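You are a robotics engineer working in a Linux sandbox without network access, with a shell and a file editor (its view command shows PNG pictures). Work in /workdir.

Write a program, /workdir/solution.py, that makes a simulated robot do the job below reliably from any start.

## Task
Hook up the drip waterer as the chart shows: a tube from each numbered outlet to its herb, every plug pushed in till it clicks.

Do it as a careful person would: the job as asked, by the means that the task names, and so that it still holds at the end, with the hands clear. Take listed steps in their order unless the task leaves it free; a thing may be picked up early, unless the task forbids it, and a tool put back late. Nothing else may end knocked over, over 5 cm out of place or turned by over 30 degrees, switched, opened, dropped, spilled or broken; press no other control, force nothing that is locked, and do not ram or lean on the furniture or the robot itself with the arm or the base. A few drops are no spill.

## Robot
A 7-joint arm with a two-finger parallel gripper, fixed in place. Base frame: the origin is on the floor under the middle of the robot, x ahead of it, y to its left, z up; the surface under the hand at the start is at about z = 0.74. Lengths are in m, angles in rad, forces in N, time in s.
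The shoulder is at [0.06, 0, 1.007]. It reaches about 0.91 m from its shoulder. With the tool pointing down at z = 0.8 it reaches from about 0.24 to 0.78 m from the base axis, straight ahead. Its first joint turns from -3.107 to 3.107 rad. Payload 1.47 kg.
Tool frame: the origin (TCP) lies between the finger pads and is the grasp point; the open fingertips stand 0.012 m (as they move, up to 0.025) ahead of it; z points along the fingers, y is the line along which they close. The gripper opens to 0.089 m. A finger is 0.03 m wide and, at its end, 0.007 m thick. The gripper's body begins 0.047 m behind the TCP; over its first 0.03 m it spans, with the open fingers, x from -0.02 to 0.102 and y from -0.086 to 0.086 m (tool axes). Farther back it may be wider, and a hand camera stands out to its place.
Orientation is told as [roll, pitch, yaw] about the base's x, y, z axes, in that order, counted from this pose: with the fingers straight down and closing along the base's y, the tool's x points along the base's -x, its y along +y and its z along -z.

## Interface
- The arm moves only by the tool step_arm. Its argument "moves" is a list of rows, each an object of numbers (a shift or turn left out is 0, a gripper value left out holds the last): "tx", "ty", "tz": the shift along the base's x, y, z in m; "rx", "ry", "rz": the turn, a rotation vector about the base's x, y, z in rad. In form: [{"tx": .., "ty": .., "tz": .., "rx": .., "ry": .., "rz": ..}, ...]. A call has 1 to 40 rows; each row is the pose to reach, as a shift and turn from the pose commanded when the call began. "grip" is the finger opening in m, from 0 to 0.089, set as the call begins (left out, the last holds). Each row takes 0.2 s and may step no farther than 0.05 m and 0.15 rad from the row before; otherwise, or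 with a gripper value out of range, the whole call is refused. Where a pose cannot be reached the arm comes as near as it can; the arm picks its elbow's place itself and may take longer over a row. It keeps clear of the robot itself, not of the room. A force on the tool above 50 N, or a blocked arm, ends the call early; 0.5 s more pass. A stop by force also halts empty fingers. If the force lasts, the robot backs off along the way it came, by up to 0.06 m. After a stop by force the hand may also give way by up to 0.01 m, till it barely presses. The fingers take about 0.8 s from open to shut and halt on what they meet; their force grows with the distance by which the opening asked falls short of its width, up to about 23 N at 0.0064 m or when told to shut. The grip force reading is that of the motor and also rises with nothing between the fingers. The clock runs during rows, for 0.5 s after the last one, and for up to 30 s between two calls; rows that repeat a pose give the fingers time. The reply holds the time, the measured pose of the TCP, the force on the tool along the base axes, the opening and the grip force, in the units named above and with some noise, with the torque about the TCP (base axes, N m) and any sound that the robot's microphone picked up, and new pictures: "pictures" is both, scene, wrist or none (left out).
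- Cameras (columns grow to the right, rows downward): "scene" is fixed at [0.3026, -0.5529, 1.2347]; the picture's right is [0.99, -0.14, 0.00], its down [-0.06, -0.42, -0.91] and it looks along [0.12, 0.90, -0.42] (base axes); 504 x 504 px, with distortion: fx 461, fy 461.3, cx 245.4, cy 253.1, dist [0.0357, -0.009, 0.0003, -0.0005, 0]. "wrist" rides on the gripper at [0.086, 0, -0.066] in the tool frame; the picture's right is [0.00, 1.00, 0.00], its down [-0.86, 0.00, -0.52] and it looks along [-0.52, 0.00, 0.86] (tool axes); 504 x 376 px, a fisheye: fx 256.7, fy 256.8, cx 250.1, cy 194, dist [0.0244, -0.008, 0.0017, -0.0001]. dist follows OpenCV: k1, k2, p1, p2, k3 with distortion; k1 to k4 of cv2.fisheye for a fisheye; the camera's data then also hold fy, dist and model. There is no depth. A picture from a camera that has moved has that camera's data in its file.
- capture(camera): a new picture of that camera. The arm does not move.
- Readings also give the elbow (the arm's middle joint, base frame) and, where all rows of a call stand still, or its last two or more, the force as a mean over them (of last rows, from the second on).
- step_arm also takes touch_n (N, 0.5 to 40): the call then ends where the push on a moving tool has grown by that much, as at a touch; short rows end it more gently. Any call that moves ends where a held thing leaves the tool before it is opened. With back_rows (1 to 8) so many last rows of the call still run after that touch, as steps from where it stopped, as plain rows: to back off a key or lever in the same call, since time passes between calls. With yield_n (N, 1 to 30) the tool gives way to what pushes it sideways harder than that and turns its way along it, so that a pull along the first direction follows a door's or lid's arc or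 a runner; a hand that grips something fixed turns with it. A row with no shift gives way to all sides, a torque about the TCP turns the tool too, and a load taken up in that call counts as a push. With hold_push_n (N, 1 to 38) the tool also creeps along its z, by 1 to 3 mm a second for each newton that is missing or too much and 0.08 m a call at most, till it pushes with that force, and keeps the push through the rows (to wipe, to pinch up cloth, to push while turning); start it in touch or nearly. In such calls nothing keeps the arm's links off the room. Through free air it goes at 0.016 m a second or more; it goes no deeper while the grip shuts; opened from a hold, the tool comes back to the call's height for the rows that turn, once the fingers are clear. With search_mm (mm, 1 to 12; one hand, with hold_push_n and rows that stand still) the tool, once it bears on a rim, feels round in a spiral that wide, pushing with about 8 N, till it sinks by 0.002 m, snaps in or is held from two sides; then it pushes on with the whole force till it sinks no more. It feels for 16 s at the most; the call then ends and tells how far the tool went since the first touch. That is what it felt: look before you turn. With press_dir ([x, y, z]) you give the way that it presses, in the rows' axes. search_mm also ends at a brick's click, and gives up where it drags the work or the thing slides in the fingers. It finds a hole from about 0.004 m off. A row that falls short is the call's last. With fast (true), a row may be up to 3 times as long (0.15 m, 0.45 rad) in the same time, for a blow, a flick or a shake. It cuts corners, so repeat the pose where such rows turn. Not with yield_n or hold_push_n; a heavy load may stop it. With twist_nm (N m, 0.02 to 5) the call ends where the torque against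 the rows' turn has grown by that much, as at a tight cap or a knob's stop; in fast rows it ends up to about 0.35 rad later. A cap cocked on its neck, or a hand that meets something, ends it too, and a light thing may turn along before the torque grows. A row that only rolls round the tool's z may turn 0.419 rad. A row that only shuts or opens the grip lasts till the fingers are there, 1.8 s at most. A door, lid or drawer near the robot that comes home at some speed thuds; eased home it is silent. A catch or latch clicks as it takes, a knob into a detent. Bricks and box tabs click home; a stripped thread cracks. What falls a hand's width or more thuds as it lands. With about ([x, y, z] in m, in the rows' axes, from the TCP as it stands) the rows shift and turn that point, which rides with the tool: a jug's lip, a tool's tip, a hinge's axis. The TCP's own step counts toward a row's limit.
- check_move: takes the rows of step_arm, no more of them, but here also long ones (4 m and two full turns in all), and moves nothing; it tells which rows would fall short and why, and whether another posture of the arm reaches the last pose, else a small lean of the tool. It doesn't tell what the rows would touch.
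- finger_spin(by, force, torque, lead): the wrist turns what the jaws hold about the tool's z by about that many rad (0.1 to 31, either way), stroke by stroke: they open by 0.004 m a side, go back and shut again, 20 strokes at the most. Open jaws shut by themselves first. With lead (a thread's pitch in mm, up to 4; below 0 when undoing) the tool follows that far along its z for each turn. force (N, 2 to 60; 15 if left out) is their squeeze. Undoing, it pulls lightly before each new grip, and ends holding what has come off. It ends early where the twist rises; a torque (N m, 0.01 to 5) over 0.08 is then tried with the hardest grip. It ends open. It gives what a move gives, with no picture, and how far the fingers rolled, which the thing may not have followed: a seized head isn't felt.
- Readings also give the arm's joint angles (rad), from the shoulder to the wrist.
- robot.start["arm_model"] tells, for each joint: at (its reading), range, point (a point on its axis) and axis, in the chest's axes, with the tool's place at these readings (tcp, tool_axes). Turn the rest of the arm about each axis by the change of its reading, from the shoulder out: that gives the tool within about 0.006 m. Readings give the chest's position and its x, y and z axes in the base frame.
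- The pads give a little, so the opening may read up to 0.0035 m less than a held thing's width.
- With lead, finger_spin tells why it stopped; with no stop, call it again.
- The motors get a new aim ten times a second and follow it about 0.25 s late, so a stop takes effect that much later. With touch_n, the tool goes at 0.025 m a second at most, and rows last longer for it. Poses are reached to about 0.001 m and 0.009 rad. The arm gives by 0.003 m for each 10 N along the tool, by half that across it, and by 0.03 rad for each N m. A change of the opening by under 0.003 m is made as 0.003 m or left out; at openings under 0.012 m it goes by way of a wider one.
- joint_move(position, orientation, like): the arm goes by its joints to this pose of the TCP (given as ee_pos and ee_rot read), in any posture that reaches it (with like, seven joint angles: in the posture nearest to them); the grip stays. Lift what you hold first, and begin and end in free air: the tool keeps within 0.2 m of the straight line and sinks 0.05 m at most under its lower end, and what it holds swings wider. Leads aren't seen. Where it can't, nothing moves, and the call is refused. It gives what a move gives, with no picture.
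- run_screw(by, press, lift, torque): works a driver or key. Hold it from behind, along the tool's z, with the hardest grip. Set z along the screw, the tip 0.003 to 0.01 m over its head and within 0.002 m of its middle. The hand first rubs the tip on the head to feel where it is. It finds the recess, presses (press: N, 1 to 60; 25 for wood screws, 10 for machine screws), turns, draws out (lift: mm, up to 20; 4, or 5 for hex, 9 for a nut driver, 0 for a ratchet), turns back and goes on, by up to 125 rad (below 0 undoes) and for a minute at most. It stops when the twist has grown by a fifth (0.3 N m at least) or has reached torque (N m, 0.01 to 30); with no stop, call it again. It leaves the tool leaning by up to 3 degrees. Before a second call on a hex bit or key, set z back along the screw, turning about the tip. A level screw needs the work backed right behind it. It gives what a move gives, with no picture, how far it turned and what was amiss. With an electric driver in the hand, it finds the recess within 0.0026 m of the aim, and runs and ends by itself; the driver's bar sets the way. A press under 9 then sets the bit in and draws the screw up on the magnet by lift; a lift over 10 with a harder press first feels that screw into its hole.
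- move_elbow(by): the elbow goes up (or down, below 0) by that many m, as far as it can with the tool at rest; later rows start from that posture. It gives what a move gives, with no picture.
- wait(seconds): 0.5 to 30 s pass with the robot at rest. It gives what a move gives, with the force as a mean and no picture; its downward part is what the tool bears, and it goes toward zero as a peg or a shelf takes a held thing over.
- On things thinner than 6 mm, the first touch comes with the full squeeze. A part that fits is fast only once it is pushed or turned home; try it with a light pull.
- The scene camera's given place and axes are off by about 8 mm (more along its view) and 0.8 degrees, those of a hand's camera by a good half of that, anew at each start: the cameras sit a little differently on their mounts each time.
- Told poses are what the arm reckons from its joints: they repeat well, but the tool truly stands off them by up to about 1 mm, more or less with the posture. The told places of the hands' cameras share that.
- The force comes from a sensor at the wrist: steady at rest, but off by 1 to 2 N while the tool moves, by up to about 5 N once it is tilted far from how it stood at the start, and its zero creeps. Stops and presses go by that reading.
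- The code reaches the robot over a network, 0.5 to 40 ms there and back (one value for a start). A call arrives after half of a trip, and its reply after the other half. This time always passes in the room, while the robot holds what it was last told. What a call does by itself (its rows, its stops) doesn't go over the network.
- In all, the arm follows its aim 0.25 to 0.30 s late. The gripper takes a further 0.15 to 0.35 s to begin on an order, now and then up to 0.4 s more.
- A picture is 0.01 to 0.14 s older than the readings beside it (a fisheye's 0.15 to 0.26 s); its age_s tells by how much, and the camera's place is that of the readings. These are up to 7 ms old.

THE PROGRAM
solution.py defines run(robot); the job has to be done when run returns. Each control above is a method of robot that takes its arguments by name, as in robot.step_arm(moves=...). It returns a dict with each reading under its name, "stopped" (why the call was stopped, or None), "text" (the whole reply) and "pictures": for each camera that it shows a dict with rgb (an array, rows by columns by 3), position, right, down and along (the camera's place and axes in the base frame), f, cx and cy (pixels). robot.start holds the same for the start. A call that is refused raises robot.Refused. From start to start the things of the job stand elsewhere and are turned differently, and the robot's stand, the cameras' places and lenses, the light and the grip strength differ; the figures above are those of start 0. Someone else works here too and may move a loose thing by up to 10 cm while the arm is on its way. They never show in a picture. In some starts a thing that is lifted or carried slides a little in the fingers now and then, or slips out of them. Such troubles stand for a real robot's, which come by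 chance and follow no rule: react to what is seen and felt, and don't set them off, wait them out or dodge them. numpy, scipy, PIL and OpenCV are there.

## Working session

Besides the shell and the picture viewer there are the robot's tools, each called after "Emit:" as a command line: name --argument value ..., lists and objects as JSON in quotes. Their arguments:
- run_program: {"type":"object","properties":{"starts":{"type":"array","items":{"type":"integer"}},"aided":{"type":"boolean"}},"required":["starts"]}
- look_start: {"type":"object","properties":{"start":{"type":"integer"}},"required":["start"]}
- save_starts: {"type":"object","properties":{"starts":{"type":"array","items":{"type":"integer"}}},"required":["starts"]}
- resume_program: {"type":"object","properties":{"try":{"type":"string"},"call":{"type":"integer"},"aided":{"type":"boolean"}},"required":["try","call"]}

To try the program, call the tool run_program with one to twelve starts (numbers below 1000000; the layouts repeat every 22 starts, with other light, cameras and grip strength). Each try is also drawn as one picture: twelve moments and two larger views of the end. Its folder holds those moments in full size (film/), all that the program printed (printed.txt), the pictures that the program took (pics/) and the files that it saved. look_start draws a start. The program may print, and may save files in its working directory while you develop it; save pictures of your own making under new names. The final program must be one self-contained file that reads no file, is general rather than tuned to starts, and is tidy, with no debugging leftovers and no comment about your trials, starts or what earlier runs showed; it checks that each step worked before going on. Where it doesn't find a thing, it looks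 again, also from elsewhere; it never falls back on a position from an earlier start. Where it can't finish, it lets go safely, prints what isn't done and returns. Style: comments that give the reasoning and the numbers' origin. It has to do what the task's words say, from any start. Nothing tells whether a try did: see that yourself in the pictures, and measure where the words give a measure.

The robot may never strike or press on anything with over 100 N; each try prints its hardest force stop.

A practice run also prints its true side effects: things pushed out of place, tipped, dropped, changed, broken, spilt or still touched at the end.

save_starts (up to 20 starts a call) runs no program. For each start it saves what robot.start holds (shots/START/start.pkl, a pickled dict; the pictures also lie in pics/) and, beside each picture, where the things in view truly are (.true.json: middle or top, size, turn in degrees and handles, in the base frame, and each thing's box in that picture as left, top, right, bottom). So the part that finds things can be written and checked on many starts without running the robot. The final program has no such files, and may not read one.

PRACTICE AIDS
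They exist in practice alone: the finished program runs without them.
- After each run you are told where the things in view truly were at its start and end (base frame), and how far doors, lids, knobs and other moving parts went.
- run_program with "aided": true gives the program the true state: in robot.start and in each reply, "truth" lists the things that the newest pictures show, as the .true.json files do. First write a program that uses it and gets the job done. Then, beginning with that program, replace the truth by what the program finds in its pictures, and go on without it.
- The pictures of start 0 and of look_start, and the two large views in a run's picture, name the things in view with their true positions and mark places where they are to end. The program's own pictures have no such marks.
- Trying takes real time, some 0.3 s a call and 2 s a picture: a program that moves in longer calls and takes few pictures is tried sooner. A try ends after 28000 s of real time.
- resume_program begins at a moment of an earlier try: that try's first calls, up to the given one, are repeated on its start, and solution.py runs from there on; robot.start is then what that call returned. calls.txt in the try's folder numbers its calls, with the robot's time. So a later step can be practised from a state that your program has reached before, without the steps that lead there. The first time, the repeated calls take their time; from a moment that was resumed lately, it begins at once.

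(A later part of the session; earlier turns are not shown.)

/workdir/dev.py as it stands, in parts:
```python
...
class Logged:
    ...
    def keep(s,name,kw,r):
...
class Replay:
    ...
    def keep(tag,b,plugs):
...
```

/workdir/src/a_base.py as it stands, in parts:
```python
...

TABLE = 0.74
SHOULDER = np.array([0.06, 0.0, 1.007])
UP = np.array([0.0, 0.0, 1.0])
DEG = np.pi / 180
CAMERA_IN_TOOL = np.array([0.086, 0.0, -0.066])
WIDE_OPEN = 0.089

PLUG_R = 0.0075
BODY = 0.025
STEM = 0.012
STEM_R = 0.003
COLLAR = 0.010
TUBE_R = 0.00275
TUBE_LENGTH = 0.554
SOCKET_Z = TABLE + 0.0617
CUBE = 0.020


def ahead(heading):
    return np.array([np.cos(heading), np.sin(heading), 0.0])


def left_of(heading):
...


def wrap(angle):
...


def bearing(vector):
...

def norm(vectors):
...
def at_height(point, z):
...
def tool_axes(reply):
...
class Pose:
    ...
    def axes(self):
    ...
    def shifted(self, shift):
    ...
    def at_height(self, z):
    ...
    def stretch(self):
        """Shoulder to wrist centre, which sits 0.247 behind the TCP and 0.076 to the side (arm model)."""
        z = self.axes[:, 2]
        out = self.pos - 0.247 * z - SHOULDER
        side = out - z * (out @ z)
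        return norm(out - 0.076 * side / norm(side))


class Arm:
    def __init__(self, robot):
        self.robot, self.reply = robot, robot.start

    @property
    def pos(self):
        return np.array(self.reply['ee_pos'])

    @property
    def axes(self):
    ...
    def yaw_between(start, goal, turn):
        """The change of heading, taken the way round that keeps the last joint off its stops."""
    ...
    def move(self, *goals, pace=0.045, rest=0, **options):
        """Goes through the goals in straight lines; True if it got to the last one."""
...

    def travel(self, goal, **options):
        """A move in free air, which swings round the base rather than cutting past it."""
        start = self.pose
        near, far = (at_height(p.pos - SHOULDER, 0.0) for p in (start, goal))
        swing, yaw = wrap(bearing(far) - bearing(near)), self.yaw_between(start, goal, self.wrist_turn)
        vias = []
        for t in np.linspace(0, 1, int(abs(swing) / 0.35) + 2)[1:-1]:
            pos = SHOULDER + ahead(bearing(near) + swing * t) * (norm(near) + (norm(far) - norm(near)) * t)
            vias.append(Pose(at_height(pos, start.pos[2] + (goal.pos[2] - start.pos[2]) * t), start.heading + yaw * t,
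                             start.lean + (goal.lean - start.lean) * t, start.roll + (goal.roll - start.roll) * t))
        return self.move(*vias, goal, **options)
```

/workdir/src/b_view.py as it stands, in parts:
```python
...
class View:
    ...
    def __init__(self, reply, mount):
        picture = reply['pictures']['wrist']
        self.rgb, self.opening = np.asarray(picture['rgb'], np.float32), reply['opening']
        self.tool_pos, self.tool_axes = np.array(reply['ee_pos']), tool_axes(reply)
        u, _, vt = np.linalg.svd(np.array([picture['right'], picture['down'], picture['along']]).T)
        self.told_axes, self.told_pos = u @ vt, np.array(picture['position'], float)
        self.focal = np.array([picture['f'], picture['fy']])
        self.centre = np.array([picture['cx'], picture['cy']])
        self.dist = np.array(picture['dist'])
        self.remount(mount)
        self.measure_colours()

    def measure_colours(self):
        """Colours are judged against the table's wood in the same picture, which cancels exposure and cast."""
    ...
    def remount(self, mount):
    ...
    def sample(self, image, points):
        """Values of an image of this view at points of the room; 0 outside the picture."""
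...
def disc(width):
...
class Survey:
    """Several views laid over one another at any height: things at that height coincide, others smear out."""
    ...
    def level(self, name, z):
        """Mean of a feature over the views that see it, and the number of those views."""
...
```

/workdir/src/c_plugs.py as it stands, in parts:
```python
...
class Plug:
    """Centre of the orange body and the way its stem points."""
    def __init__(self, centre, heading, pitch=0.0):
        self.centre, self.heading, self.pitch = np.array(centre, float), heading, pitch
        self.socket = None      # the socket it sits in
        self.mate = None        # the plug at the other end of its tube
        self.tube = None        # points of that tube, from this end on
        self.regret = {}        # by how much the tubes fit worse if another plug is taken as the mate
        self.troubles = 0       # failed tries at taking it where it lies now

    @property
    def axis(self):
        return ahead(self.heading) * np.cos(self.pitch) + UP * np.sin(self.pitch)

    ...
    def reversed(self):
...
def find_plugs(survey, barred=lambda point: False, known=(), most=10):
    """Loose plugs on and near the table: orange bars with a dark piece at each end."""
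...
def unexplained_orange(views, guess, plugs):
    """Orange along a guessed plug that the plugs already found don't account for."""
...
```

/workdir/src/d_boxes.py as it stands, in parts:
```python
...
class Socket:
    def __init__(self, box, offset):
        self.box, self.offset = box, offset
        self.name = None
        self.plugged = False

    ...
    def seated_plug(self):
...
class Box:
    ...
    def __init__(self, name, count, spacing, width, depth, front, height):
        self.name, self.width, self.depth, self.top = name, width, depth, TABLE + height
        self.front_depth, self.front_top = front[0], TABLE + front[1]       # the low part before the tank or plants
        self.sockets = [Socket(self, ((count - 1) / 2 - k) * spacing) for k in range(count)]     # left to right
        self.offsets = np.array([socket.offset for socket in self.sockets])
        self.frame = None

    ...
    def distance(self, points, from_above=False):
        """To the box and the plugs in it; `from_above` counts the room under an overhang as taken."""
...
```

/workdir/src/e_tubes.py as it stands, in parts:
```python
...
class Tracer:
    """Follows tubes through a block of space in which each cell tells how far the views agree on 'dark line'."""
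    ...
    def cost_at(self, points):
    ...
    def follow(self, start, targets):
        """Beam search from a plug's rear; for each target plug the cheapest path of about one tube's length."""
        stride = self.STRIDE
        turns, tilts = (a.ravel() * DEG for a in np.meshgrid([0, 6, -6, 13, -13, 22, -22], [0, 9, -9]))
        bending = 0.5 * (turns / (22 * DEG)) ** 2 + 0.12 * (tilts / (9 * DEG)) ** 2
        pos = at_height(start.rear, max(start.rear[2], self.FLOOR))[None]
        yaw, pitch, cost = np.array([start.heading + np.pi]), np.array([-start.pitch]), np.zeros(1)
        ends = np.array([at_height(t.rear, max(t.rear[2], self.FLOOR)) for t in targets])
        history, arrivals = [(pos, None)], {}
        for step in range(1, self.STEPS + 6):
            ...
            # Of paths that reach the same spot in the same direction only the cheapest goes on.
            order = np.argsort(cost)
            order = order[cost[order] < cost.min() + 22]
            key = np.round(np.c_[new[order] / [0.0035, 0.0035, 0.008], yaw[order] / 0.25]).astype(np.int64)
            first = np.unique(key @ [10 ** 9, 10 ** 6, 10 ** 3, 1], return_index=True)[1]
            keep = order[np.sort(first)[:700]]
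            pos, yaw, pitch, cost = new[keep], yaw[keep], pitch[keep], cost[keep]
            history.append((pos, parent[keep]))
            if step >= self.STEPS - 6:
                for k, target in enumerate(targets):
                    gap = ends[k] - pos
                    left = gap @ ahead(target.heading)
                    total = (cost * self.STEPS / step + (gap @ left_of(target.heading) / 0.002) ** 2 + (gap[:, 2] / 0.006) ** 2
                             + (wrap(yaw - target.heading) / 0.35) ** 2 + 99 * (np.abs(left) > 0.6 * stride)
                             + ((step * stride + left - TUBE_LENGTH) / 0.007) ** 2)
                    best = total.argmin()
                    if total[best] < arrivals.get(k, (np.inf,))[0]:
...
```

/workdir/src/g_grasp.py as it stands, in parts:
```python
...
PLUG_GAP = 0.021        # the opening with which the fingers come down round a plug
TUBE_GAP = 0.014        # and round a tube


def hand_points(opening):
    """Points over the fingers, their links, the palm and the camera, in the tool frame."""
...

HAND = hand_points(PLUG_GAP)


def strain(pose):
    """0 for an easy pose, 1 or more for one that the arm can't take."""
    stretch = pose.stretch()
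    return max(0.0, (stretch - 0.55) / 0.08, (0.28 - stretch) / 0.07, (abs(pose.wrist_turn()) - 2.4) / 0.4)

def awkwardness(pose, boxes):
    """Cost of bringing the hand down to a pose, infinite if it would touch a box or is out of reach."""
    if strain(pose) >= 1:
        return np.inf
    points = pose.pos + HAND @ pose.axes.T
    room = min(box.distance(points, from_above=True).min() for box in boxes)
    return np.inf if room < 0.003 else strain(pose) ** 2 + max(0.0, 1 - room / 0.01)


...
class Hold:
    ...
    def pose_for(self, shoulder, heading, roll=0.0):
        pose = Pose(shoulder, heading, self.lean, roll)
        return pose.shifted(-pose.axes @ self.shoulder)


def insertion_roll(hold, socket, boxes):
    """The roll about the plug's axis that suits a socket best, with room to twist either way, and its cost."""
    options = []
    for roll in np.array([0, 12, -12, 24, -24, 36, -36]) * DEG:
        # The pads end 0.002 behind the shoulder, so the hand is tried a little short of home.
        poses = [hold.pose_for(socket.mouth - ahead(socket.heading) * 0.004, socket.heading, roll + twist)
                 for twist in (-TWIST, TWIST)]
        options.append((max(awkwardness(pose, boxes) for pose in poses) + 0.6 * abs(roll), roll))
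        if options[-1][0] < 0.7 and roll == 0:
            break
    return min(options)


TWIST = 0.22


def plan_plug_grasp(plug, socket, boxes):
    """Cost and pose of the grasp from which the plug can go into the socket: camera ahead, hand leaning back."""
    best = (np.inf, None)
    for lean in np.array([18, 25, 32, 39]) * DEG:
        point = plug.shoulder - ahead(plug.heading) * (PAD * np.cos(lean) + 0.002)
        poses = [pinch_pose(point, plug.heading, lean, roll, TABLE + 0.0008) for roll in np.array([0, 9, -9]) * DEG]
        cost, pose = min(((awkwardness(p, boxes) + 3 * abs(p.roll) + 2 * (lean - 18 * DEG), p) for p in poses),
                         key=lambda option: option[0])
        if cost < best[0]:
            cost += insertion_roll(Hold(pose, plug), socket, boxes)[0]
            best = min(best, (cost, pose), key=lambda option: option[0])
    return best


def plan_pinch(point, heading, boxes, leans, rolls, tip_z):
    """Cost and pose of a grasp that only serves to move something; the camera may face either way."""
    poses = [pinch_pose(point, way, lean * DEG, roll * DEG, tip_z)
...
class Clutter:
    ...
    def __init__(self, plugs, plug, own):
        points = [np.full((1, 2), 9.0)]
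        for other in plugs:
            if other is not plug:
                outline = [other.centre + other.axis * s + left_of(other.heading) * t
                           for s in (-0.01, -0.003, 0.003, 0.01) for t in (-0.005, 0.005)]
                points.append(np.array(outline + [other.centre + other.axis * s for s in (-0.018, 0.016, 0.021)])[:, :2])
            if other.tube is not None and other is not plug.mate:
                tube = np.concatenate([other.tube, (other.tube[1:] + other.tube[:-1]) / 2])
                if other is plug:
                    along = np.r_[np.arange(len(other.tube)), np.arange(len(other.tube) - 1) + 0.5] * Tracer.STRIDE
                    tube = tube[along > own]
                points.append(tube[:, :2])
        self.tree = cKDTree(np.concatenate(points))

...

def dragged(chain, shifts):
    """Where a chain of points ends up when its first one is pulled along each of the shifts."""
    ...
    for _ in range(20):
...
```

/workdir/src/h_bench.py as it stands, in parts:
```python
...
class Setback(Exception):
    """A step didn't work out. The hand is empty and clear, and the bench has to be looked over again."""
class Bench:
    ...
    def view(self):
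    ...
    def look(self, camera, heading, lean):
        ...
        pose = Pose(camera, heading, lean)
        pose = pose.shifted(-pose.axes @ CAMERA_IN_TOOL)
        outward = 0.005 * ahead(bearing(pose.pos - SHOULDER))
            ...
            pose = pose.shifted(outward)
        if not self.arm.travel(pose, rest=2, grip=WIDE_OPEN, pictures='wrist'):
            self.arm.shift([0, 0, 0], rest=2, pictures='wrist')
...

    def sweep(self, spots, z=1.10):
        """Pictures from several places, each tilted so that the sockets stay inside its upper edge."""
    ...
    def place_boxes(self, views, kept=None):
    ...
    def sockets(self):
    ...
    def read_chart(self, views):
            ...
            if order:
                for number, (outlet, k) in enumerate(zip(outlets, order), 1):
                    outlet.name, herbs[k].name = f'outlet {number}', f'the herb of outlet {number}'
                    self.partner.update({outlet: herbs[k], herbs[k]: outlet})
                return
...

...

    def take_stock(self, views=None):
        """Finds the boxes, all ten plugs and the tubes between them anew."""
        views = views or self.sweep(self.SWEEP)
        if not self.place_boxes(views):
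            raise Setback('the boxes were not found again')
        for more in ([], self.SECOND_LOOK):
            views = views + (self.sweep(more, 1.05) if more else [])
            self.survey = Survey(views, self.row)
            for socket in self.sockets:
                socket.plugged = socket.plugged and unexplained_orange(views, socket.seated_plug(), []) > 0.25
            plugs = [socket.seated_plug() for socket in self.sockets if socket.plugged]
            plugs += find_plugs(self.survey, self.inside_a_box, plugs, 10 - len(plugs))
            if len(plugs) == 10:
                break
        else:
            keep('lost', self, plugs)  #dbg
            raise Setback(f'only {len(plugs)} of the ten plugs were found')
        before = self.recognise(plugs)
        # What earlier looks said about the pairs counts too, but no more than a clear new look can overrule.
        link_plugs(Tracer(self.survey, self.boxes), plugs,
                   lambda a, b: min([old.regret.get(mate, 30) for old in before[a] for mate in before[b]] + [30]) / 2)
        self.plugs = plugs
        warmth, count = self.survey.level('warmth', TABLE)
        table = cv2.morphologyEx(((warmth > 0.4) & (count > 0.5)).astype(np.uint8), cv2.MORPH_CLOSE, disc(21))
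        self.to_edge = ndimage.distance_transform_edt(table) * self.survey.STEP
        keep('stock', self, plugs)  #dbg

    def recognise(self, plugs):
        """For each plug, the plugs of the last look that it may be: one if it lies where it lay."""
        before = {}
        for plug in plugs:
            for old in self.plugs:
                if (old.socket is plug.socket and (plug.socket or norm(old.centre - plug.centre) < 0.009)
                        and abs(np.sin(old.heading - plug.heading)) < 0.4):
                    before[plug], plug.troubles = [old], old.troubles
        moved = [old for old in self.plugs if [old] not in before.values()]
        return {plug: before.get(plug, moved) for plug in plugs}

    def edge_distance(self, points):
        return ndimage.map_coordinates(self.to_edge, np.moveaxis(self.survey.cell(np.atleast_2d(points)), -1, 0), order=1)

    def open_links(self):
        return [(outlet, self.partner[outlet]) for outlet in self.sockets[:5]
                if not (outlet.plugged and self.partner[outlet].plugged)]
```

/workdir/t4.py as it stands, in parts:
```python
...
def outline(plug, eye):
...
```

```bash
cd /workdir && cp -r src src_021 && python - <<'E'
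def sub(f,old,new,cnt=1):
    s=open(f).read(); assert s.count(old)>=1,(f,old[:60]); open(f,'w').write(s.replace(old,new) if cnt==0 else s.replace(old,new,cnt))
def between(f,a,b,new):
    s=open(f).read(); i=s.index(a); j=s.index(b,i) if b else len(s); open(f,'w').write(s[:i]+new+s[j:])

A='src/a_base.py'
between(A,"TABLE = 0.74","def ahead(",'''TABLE = 0.74
SHOULDER = np.array([0.06, 0.0, 1.007])
UP = np.array([0.0, 0.0, 1.0])
DEG = np.pi / 180
CAMERA_IN_TOOL = np.array([0.086, 0.0, -0.066])
WIDE_OPEN = 0.089
FREE_Z = TABLE + 0.23       # of the TCP: the fingertips then pass 0.03 over the herbs

# Sizes of the kit's parts, which are the same wherever they lie.
PLUG_R = 0.0075             # the plug's orange body
BODY = 0.025                # its length
STEM = 0.012                # the black stem that goes into a socket
STEM_R = 0.003
COLLAR = 0.010              # the black collar at the tube's end of the body
TUBE_R = 0.00275
TUBE_LENGTH = 0.554         # from collar to collar
SOCKET_Z = TABLE + 0.0617   # the axis of every socket
CUBE = 0.020                # a socket is a hole in a black cube of this size


''')
sub(A,'''        return norm(out - 0.076 * side / norm(side))
''','''        return norm(out - 0.076 * side / norm(side))

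    def within_reach(self, least=0.21, most=0.63):
        """The pose, moved toward or away from the base until the arm is neither folded up nor stretched out."""
        pose, outward = self, 0.005 * ahead(bearing(self.pos - SHOULDER))
        while pose.stretch() > most and norm((pose.pos - SHOULDER)[:2]) > 0.1:
            pose = pose.shifted(-outward)
        while pose.stretch() < least:
            pose = pose.shifted(outward)
        return pose
''')
between(A,"    def travel(self",None,'''    def travel(self, goal, **options):
        """A move in free air, which keeps above the herbs and swings round the base rather than cutting past it."""
        ends = [self.pose, goal]
        if norm((goal.pos - self.pos)[:2]) < 0.1:
            return self.move(goal, **options)
        start, end = (p.at_height(max(p.pos[2], FREE_Z)).within_reach() for p in ends)
        near, far = (at_height(p.pos - SHOULDER, 0.0) for p in (start, end))
        swing, yaw = wrap(bearing(far) - bearing(near)), self.yaw_between(start, end, self.wrist_turn)
        vias = [start] * int(self.pos[2] < FREE_Z - 0.005)
        for t in np.linspace(0, 1, int(abs(swing) / 0.35) + 2)[1:-1]:
            pos = SHOULDER + ahead(bearing(near) + swing * t) * (norm(near) + (norm(far) - norm(near)) * t)
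            vias.append(Pose(at_height(pos, start.pos[2] + (end.pos[2] - start.pos[2]) * t), start.heading + yaw * t,
                             start.lean + (end.lean - start.lean) * t, start.roll + (end.roll - start.roll) * t).within_reach())
        return self.move(*vias, *[end] * int(goal.pos[2] < FREE_Z), goal, **options)

    def wait(self, seconds):
        self.reply = self.robot.wait(seconds=seconds)

    def raise_elbow(self):
        """Moves near the base swing the elbow out to the side bit by bit, which shows in the third joint."""
        if abs(self.reply['joint angles'][2]) > 0.6:
            self.reply = self.robot.move_elbow(by=0.2)
''')
sub('src/b_view.py',"        self.remount(mount)\n        self.measure_colours()","        self.n = reply.get('n')  #dbg\n        self.remount(mount)\n        self.measure_colours()")

C='src/c_plugs.py'
sub(C,'''        self.troubles = 0       # failed tries at taking it where it lies now
''','''        self.troubles = 0       # failed tries at taking it where it lies now
        self.hidden = False     # not seen itself, only reckoned from where its tube runs
        self.handled = False    # the hand has moved it or its tube since it was seen
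        self.way_known = False  # an earlier look already told its stem from its collar
''')

E='src/e_tubes.py'
sub(E,'''"""Beam search from a plug's rear; for each target plug the cheapest path of about one tube's length."""''',
'''"""Beam search from a plug's rear: cost and path of one tube's length to each target, and last to anywhere."""''')
between(E,"            if step >= self.STEPS - 6:",None,'''            if step == self.STEPS:
                arrivals[len(targets)] = (cost.min(), step, cost.argmin())
            if step >= self.STEPS - 6:
                for k, target in enumerate(targets):
                    gap = ends[k] - pos
                    left = gap @ ahead(target.heading)
                    total = (cost * self.STEPS / step + (gap @ left_of(target.heading) / 0.002) ** 2 + (gap[:, 2] / 0.006) ** 2
                             + (wrap(yaw - target.heading) / 0.35) ** 2 + 99 * (np.abs(left) > 0.6 * stride)
                             + ((step * stride + left - TUBE_LENGTH) / 0.007) ** 2)
                    best = total.argmin()
                    if total[best] < arrivals.get(k, (np.inf,))[0]:
                        arrivals[k] = (total[best], step, best)
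        results = []
        for k in range(len(targets) + 1):
            total, step, index = arrivals[k]
            path = []
            for points, parent in history[step::-1]:
                path.append(points[index])
                index = None if parent is None else parent[index]
            results.append((total, np.array(path[::-1])))
        return results


def pairings(items):
    if not items:
        yield []
    for k in range(1, len(items)):
        for rest in pairings(items[1:k] + items[k + 1:]):
            yield [(items[0], items[k])] + rest


def link_plugs(tracer, plugs, bias):
    """Pairs the plugs up by their tubes and turns each the right way round. `bias[a, b]` adds to a pair's cost."""
    lost = 110      # a tube that is there costs 25 to 60; beyond this a trace says no more than 'not found'
    ends = []
    for k, plug in enumerate(plugs):
        options = [] if plug.hidden else [plug] if plug.socket else [plug, plug.reversed()]
        # The tube's end is the one where the dark goes on beyond the length of a stem.
        doubts = [tracer.cost_at(p.rear - np.array([0.008, 0.012, 0.016])[:, None] * p.axis).mean()
                  - 0.2 * (p is plug and plug.way_known) for p in options]
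        ends += [(k, p, 40 * (doubt - min(doubts))) for p, doubt in zip(options, doubts) if doubt < min(doubts) + 0.3]
    found = [tracer.follow(end, [p for _, p, _ in ends]) for _, end, _ in ends]
    links = {pair: [(3 * lost, None, None, None, None)] for pair in itertools.combinations(range(len(plugs)), 2)}
    for a, (k, end, doubt) in enumerate(ends):
        for b, (m, other, other_doubt) in enumerate(ends):
            if k < m:
                (there, path), (back, back_path) = found[a][b], found[b][a]
                cost, path = min(there, back) + min(abs(there - back), 8) / 2, path if there <= back else back_path[::-1]
                paths = (path, path[::-1]) if cost < lost else (found[a][-1][1], found[b][-1][1])
                # However badly it shows, a tube can't span more than its length.
                cost = min(cost, lost) + lost * (norm(end.rear - other.rear) > TUBE_LENGTH + 0.02)
                links[k, m].append((cost + doubt + other_doubt, end, other, *paths))
        cost, path = found[a][-1]
        unseen = Plug(path[-1] + (path[-1] - path[-2]) * (COLLAR + BODY / 2) / tracer.STRIDE, bearing(path[-1] - path[-3]))
        for m in range(k + 1, len(plugs)):
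            if plugs[m].hidden:
                links[k, m].append((min(cost + 20, lost) + doubt, end, unseen, path, path[::-1]))
    links = {pair: min(options, key=lambda option: option[0]) for pair, options in links.items()}
    ranked = sorted((sum(links[pair][0] + bias[pair] for pair in pairing), pairing)
                    for pairing in pairings(list(range(len(plugs)))))
    for total, pairing in ranked[::-1]:
        for a, b in pairing:
            plugs[a].regret[plugs[b]] = plugs[b].regret[plugs[a]] = total - ranked[0][0]
    for a, b in ranked[0][1]:
        cost, first, second, path, back_path = links[a, b]
        for plug, end, mate, points in ((plugs[a], first, plugs[b], path), (plugs[b], second, plugs[a], back_path)):
            plug.centre, plug.heading, plug.pitch, plug.mate, plug.tube = end.centre, end.heading, end.pitch, mate, points
            plug.cost = cost  #dbg
''')

G='src/g_grasp.py'
between(G,"            if other.tube is not None and other is not plug.mate:","        self.tree =",'''            # Each plug answers for its half of the tube, where the trace from it is surest.
            tube = other.tube[:Tracer.STEPS // 2 + 3]
            along = np.r_[np.arange(len(tube)), np.arange(len(tube) - 1) + 0.5] * Tracer.STRIDE
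            from_plug = along if other is plug else TUBE_LENGTH - along if other is plug.mate else along + own
            points.append(np.concatenate([tube, (tube[1:] + tube[:-1]) / 2])[from_plug >= own, :2])
''')
sub(G,"        points = [np.full((1, 2), 9.0)]\n","        points = []\n")
sub(G,'''HAND = hand_points(PLUG_GAP)
''','''HAND = hand_points(PLUG_GAP)
OPEN_HAND = hand_points(WIDE_OPEN)


def room_for(hand, pose, boxes):
    return min(box.distance(pose.pos + hand @ pose.axes.T, from_above=True).min() for box in boxes)
''')
sub(G,'''    points = pose.pos + HAND @ pose.axes.T
    room = min(box.distance(points, from_above=True).min() for box in boxes)
''','''    room = room_for(HAND, pose, boxes)
''')
sub(G,'''        return pose.shifted(-pose.axes @ self.shoulder)

''','''        return pose.shifted(-pose.axes @ self.shoulder)

    def match(self, view):
        """Shifts the plug to where its outline shows between the fingers; returns the contrast across that outline."""
        axis, aside = np.array([np.cos(self.lean), 0, np.sin(self.lean)]), np.array([0.0, 1.0, 0.0])
        eye = (view.pos - view.tool_pos) @ view.tool_axes
        points, outward = [], []
        for along, radius, offsets in ((STEM, 0.002, (0, 0.0006, 0.0012)), (0, PLUG_R, (0.0043, 0.005, 0.0057, 0.0064))):
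            # The ends of stem and body are seen from ahead, so each shows up to its lower edge.
            centre = self.shoulder + along * axis
            lower = np.cross(axis, aside) * np.tanh(50 * (eye - centre) @ axis / norm(eye - centre))
            points += [centre + y * aside + np.sqrt(radius ** 2 - y * y) * lower for y in np.r_[offsets, np.negative(offsets)]]
            outward += [axis] * (2 * len(offsets))
        for along, side in itertools.product((0.0045, 0.0065, 0.0085), (-aside, aside)):
            points.append(self.shoulder + along * axis + STEM_R * side)
            outward.append(side)
        shifts = (np.arange(-0.012, 0.012, 0.0003)[:, None, None] * axis
                  + np.arange(-0.002, 0.0021, 0.0002)[:, None] * aside).reshape(-1, 1, 3)
        # In the colour channel that is lowest against the wood, black and orange are both dark.
        image = cv2.GaussianBlur((view.rgb / view.wood).min(-1).astype(np.float32), (0, 0), 0.7)
        inside, outside = (view.sample(image, view.tool_pos + (points + shifts + gap * np.array(outward)) @ view.tool_axes.T)
                           for gap in (-0.0006, 0.0006))
        contrast = np.clip(outside - inside, 0, 0.5).mean(1)
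        best = np.argmax(contrast - 4 * norm(shifts[:, 0]))
        say('in hand', round(contrast[best], 2), (shifts[best, 0] @ axis * 1000).round(1), (shifts[best, 0, 1] * 1000).round(1))  #dbg
        if contrast[best] > 0.1:
            self.shoulder = self.shoulder + shifts[best, 0]
        return contrast[best]

    def lower(self, drop, axes):
        """The plug turned out lower in the hand by `drop`. It moves along the line of sight, which pictures leave open."""
        sight = (self.shoulder - CAMERA_IN_TOOL) * [1, 0, 1]
        self.shoulder = self.shoulder - sight * drop / (axes @ sight)[2]

''')
s=open(G).read()
s=s.replace("\n\nTWIST = 0.22\n","").replace("TUBE_GAP = 0.014        # and round a tube\n","TUBE_GAP = 0.014        # and round a tube\nTWIST = 0.22            # how far a plug is twisted to and fro as it goes in\n")
s=s.replace("def dragged(",'''def lies_reversed(view, plug):
    """True if, seen from close above, the tube leaves the end that was taken for the stem and not the other."""
    def runs_on(end):
        fans = [end.rear - np.arange(0.006, 0.026, 0.002)[:, None] * ahead(end.heading + turn) for turn in np.linspace(-0.5, 0.5, 11)]
        return view.sample(view.rubber, np.array(fans)).mean(1).max()
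    return runs_on(plug.reversed()) > runs_on(plug) + 0.5


def dragged(''')
open(G,'w').write(s)

H='src/h_bench.py'
between(H,"        pose = pose.shifted(-pose.axes @ CAMERA_IN_TOOL)","        if not self.arm.travel(pose",'''        pose = pose.shifted(-pose.axes @ CAMERA_IN_TOOL).within_reach(0.26, 0.61)
        while pose.pos[2] < FREE_Z and room_for(OPEN_HAND, pose, self.boxes) < 0.025:
            pose = pose.shifted(0.01 * UP).within_reach(0.26, 0.61)
''')
between(H,"    def take_stock(self","    def edge_distance(",'''    def take_stock(self, views=None):
        """Finds the boxes, all ten plugs and the tubes between them anew."""
        if not views:
            self.arm.raise_elbow()
            self.arm.wait(3)        # a tube that was let go goes on sliding for a moment
            views = self.sweep(self.SWEEP)
        if not self.place_boxes(views):
            raise Setback('the boxes were not found again')
        for more in ([], self.SECOND_LOOK):
            views = views + (self.sweep(more, 1.05) if more else [])
            self.survey = Survey(views, self.row)
            for socket in self.sockets:
                socket.plugged = socket.plugged and unexplained_orange(views, socket.seated_plug(), []) > 0.25
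            plugs = [socket.seated_plug() for socket in self.sockets if socket.plugged]
            plugs += find_plugs(self.survey, self.inside_a_box, plugs, 10 - len(plugs))
            if len(plugs) < (7 if more else 10):
                continue
            while len(plugs) < 10:
                plugs.append(Plug(self.row.origin, 0.0))
                plugs[-1].hidden = True
            link_plugs(Tracer(self.survey, self.boxes), plugs, self.recognise(plugs))
            if more or min(sorted(plug.regret.values())[1] for plug in plugs) > 25:
                break
        else:
            raise Setback(f'only {len(plugs)} of the ten plugs were found')
        self.plugs = plugs
        warmth, count = self.survey.level('warmth', TABLE)
        table = cv2.morphologyEx(((warmth > 0.4) & (count > 0.5)).astype(np.uint8), cv2.MORPH_CLOSE, disc(21))
        self.to_edge = ndimage.distance_transform_edt(table) * self.survey.STEP
        keep('stock', self, plugs)  #dbg

    def recognise(self, plugs):
        """What the last look says against each pair of plugs being one tube's, given that most things stay put."""
        def move_cost(old, new):
            way = norm(old.centre - new.centre)
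            if old.socket or new.socket:
                return 0 if old.socket is new.socket else 200
            if old.hidden or new.hidden:
                return 40
            return 60 * way if old.handled else min(40 * min(way / 0.008, 1) ** 2 + 300 * way, 100)

        def least(costs):
            return costs[linear_sum_assignment(costs)].sum()

        if not self.plugs:
            return np.zeros((10, 10))
        costs = np.array([[move_cost(old, new) for new in plugs] for old in self.plugs], float)
        same = np.array([[costs[i, k] + least(np.delete(np.delete(costs, i, 0), k, 1)) for k in range(10)]
                         for i in range(10)]) - least(costs)
        for old, k in zip(self.plugs, linear_sum_assignment(costs)[1]):
            plug = plugs[k]
            if plug.hidden and old.hidden:
                plug.troubles = old.troubles
            elif norm(old.centre - plug.centre) < 0.012 and abs(np.sin(old.heading - plug.heading)) < 0.4:
                if np.cos(old.heading - plug.heading) < 0:
                    plug.heading, plug.pitch = wrap(plug.heading + np.pi), -plug.pitch
                plug.troubles, plug.way_known = old.troubles, True
        regrets = np.array([[min(old.regret.get(mate, np.inf), 200) if old is not mate else np.inf for mate in self.plugs]
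                            for old in self.plugs])
        # A wrong pairing changes two pairs at least, so each of them carries half.
        return (same[:, None, :, None] + same[None, :, None, :] + regrets[:, :, None, None]).min((0, 1)) / 2

''')
between(H,"    def open_links(self",None,'''    def open_links(self):
        """The outlets that have no tube to their herb yet."""
        linked = [plug.socket for plug in self.plugs if plug.socket and plug.mate.socket is self.partner[plug.socket]]
        return [outlet for outlet in self.sockets[:5] if outlet not in linked]
''')
sub(H,'''                for number, (outlet, k) in enumerate(zip(outlets, order), 1):
                    outlet.name, herbs[k].name = f'outlet {number}', f'the herb of outlet {number}'
''','''                for outlet, k in zip(outlets, order):
                    herbs[k].name = f'the herb of {outlet.name}'
''')
sub('src/d_boxes.py',"    def __init__(self, box, offset):\n        self.box, self.offset = box, offset\n        self.name = None\n","    def __init__(self, box, offset, name):\n        self.box, self.offset, self.name = box, offset, name\n")
sub('src/d_boxes.py',"        self.sockets = [Socket(self, ((count - 1) / 2 - k) * spacing) for k in range(count)]     # left to right\n",
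"        # From left to right, which is how the waterer's outlets are numbered.\n        self.sockets = [Socket(self, ((count - 1) / 2 - k) * spacing, f'outlet {k + 1}') for k in range(count)]\n")
E
grep -n "FREE_Z" src/*.py | head -20
```

```text
src/a_base.py:16:FREE_Z = TABLE + 0.23       # of the TCP: the fingertips then pass 0.03 over the herbs
src/a_base.py:181:        start, end = (p.at_height(max(p.pos[2], FREE_Z)).within_reach() for p in ends)
src/a_base.py:184:        vias = [start] * int(self.pos[2] < FREE_Z - 0.005)
src/a_base.py:189:        return self.move(*vias, *[end] * int(goal.pos[2] < FREE_Z), goal, **options)
src/h_bench.py:28:        while pose.pos[2] < FREE_Z and room_for(OPEN_HAND, pose, self.boxes) < 0.025:
src/i_job.py:6:FREE_Z = TABLE + 0.23       # of the TCP: the hand may go anywhere at this height
src/i_job.py:91:        if pose.pos[2] < FREE_Z:
src/i_job.py:93:            arm.move(clear, self.within_reach(clear.at_height(max(FREE_Z, clear.pos[2]))), pace=0.03)
```

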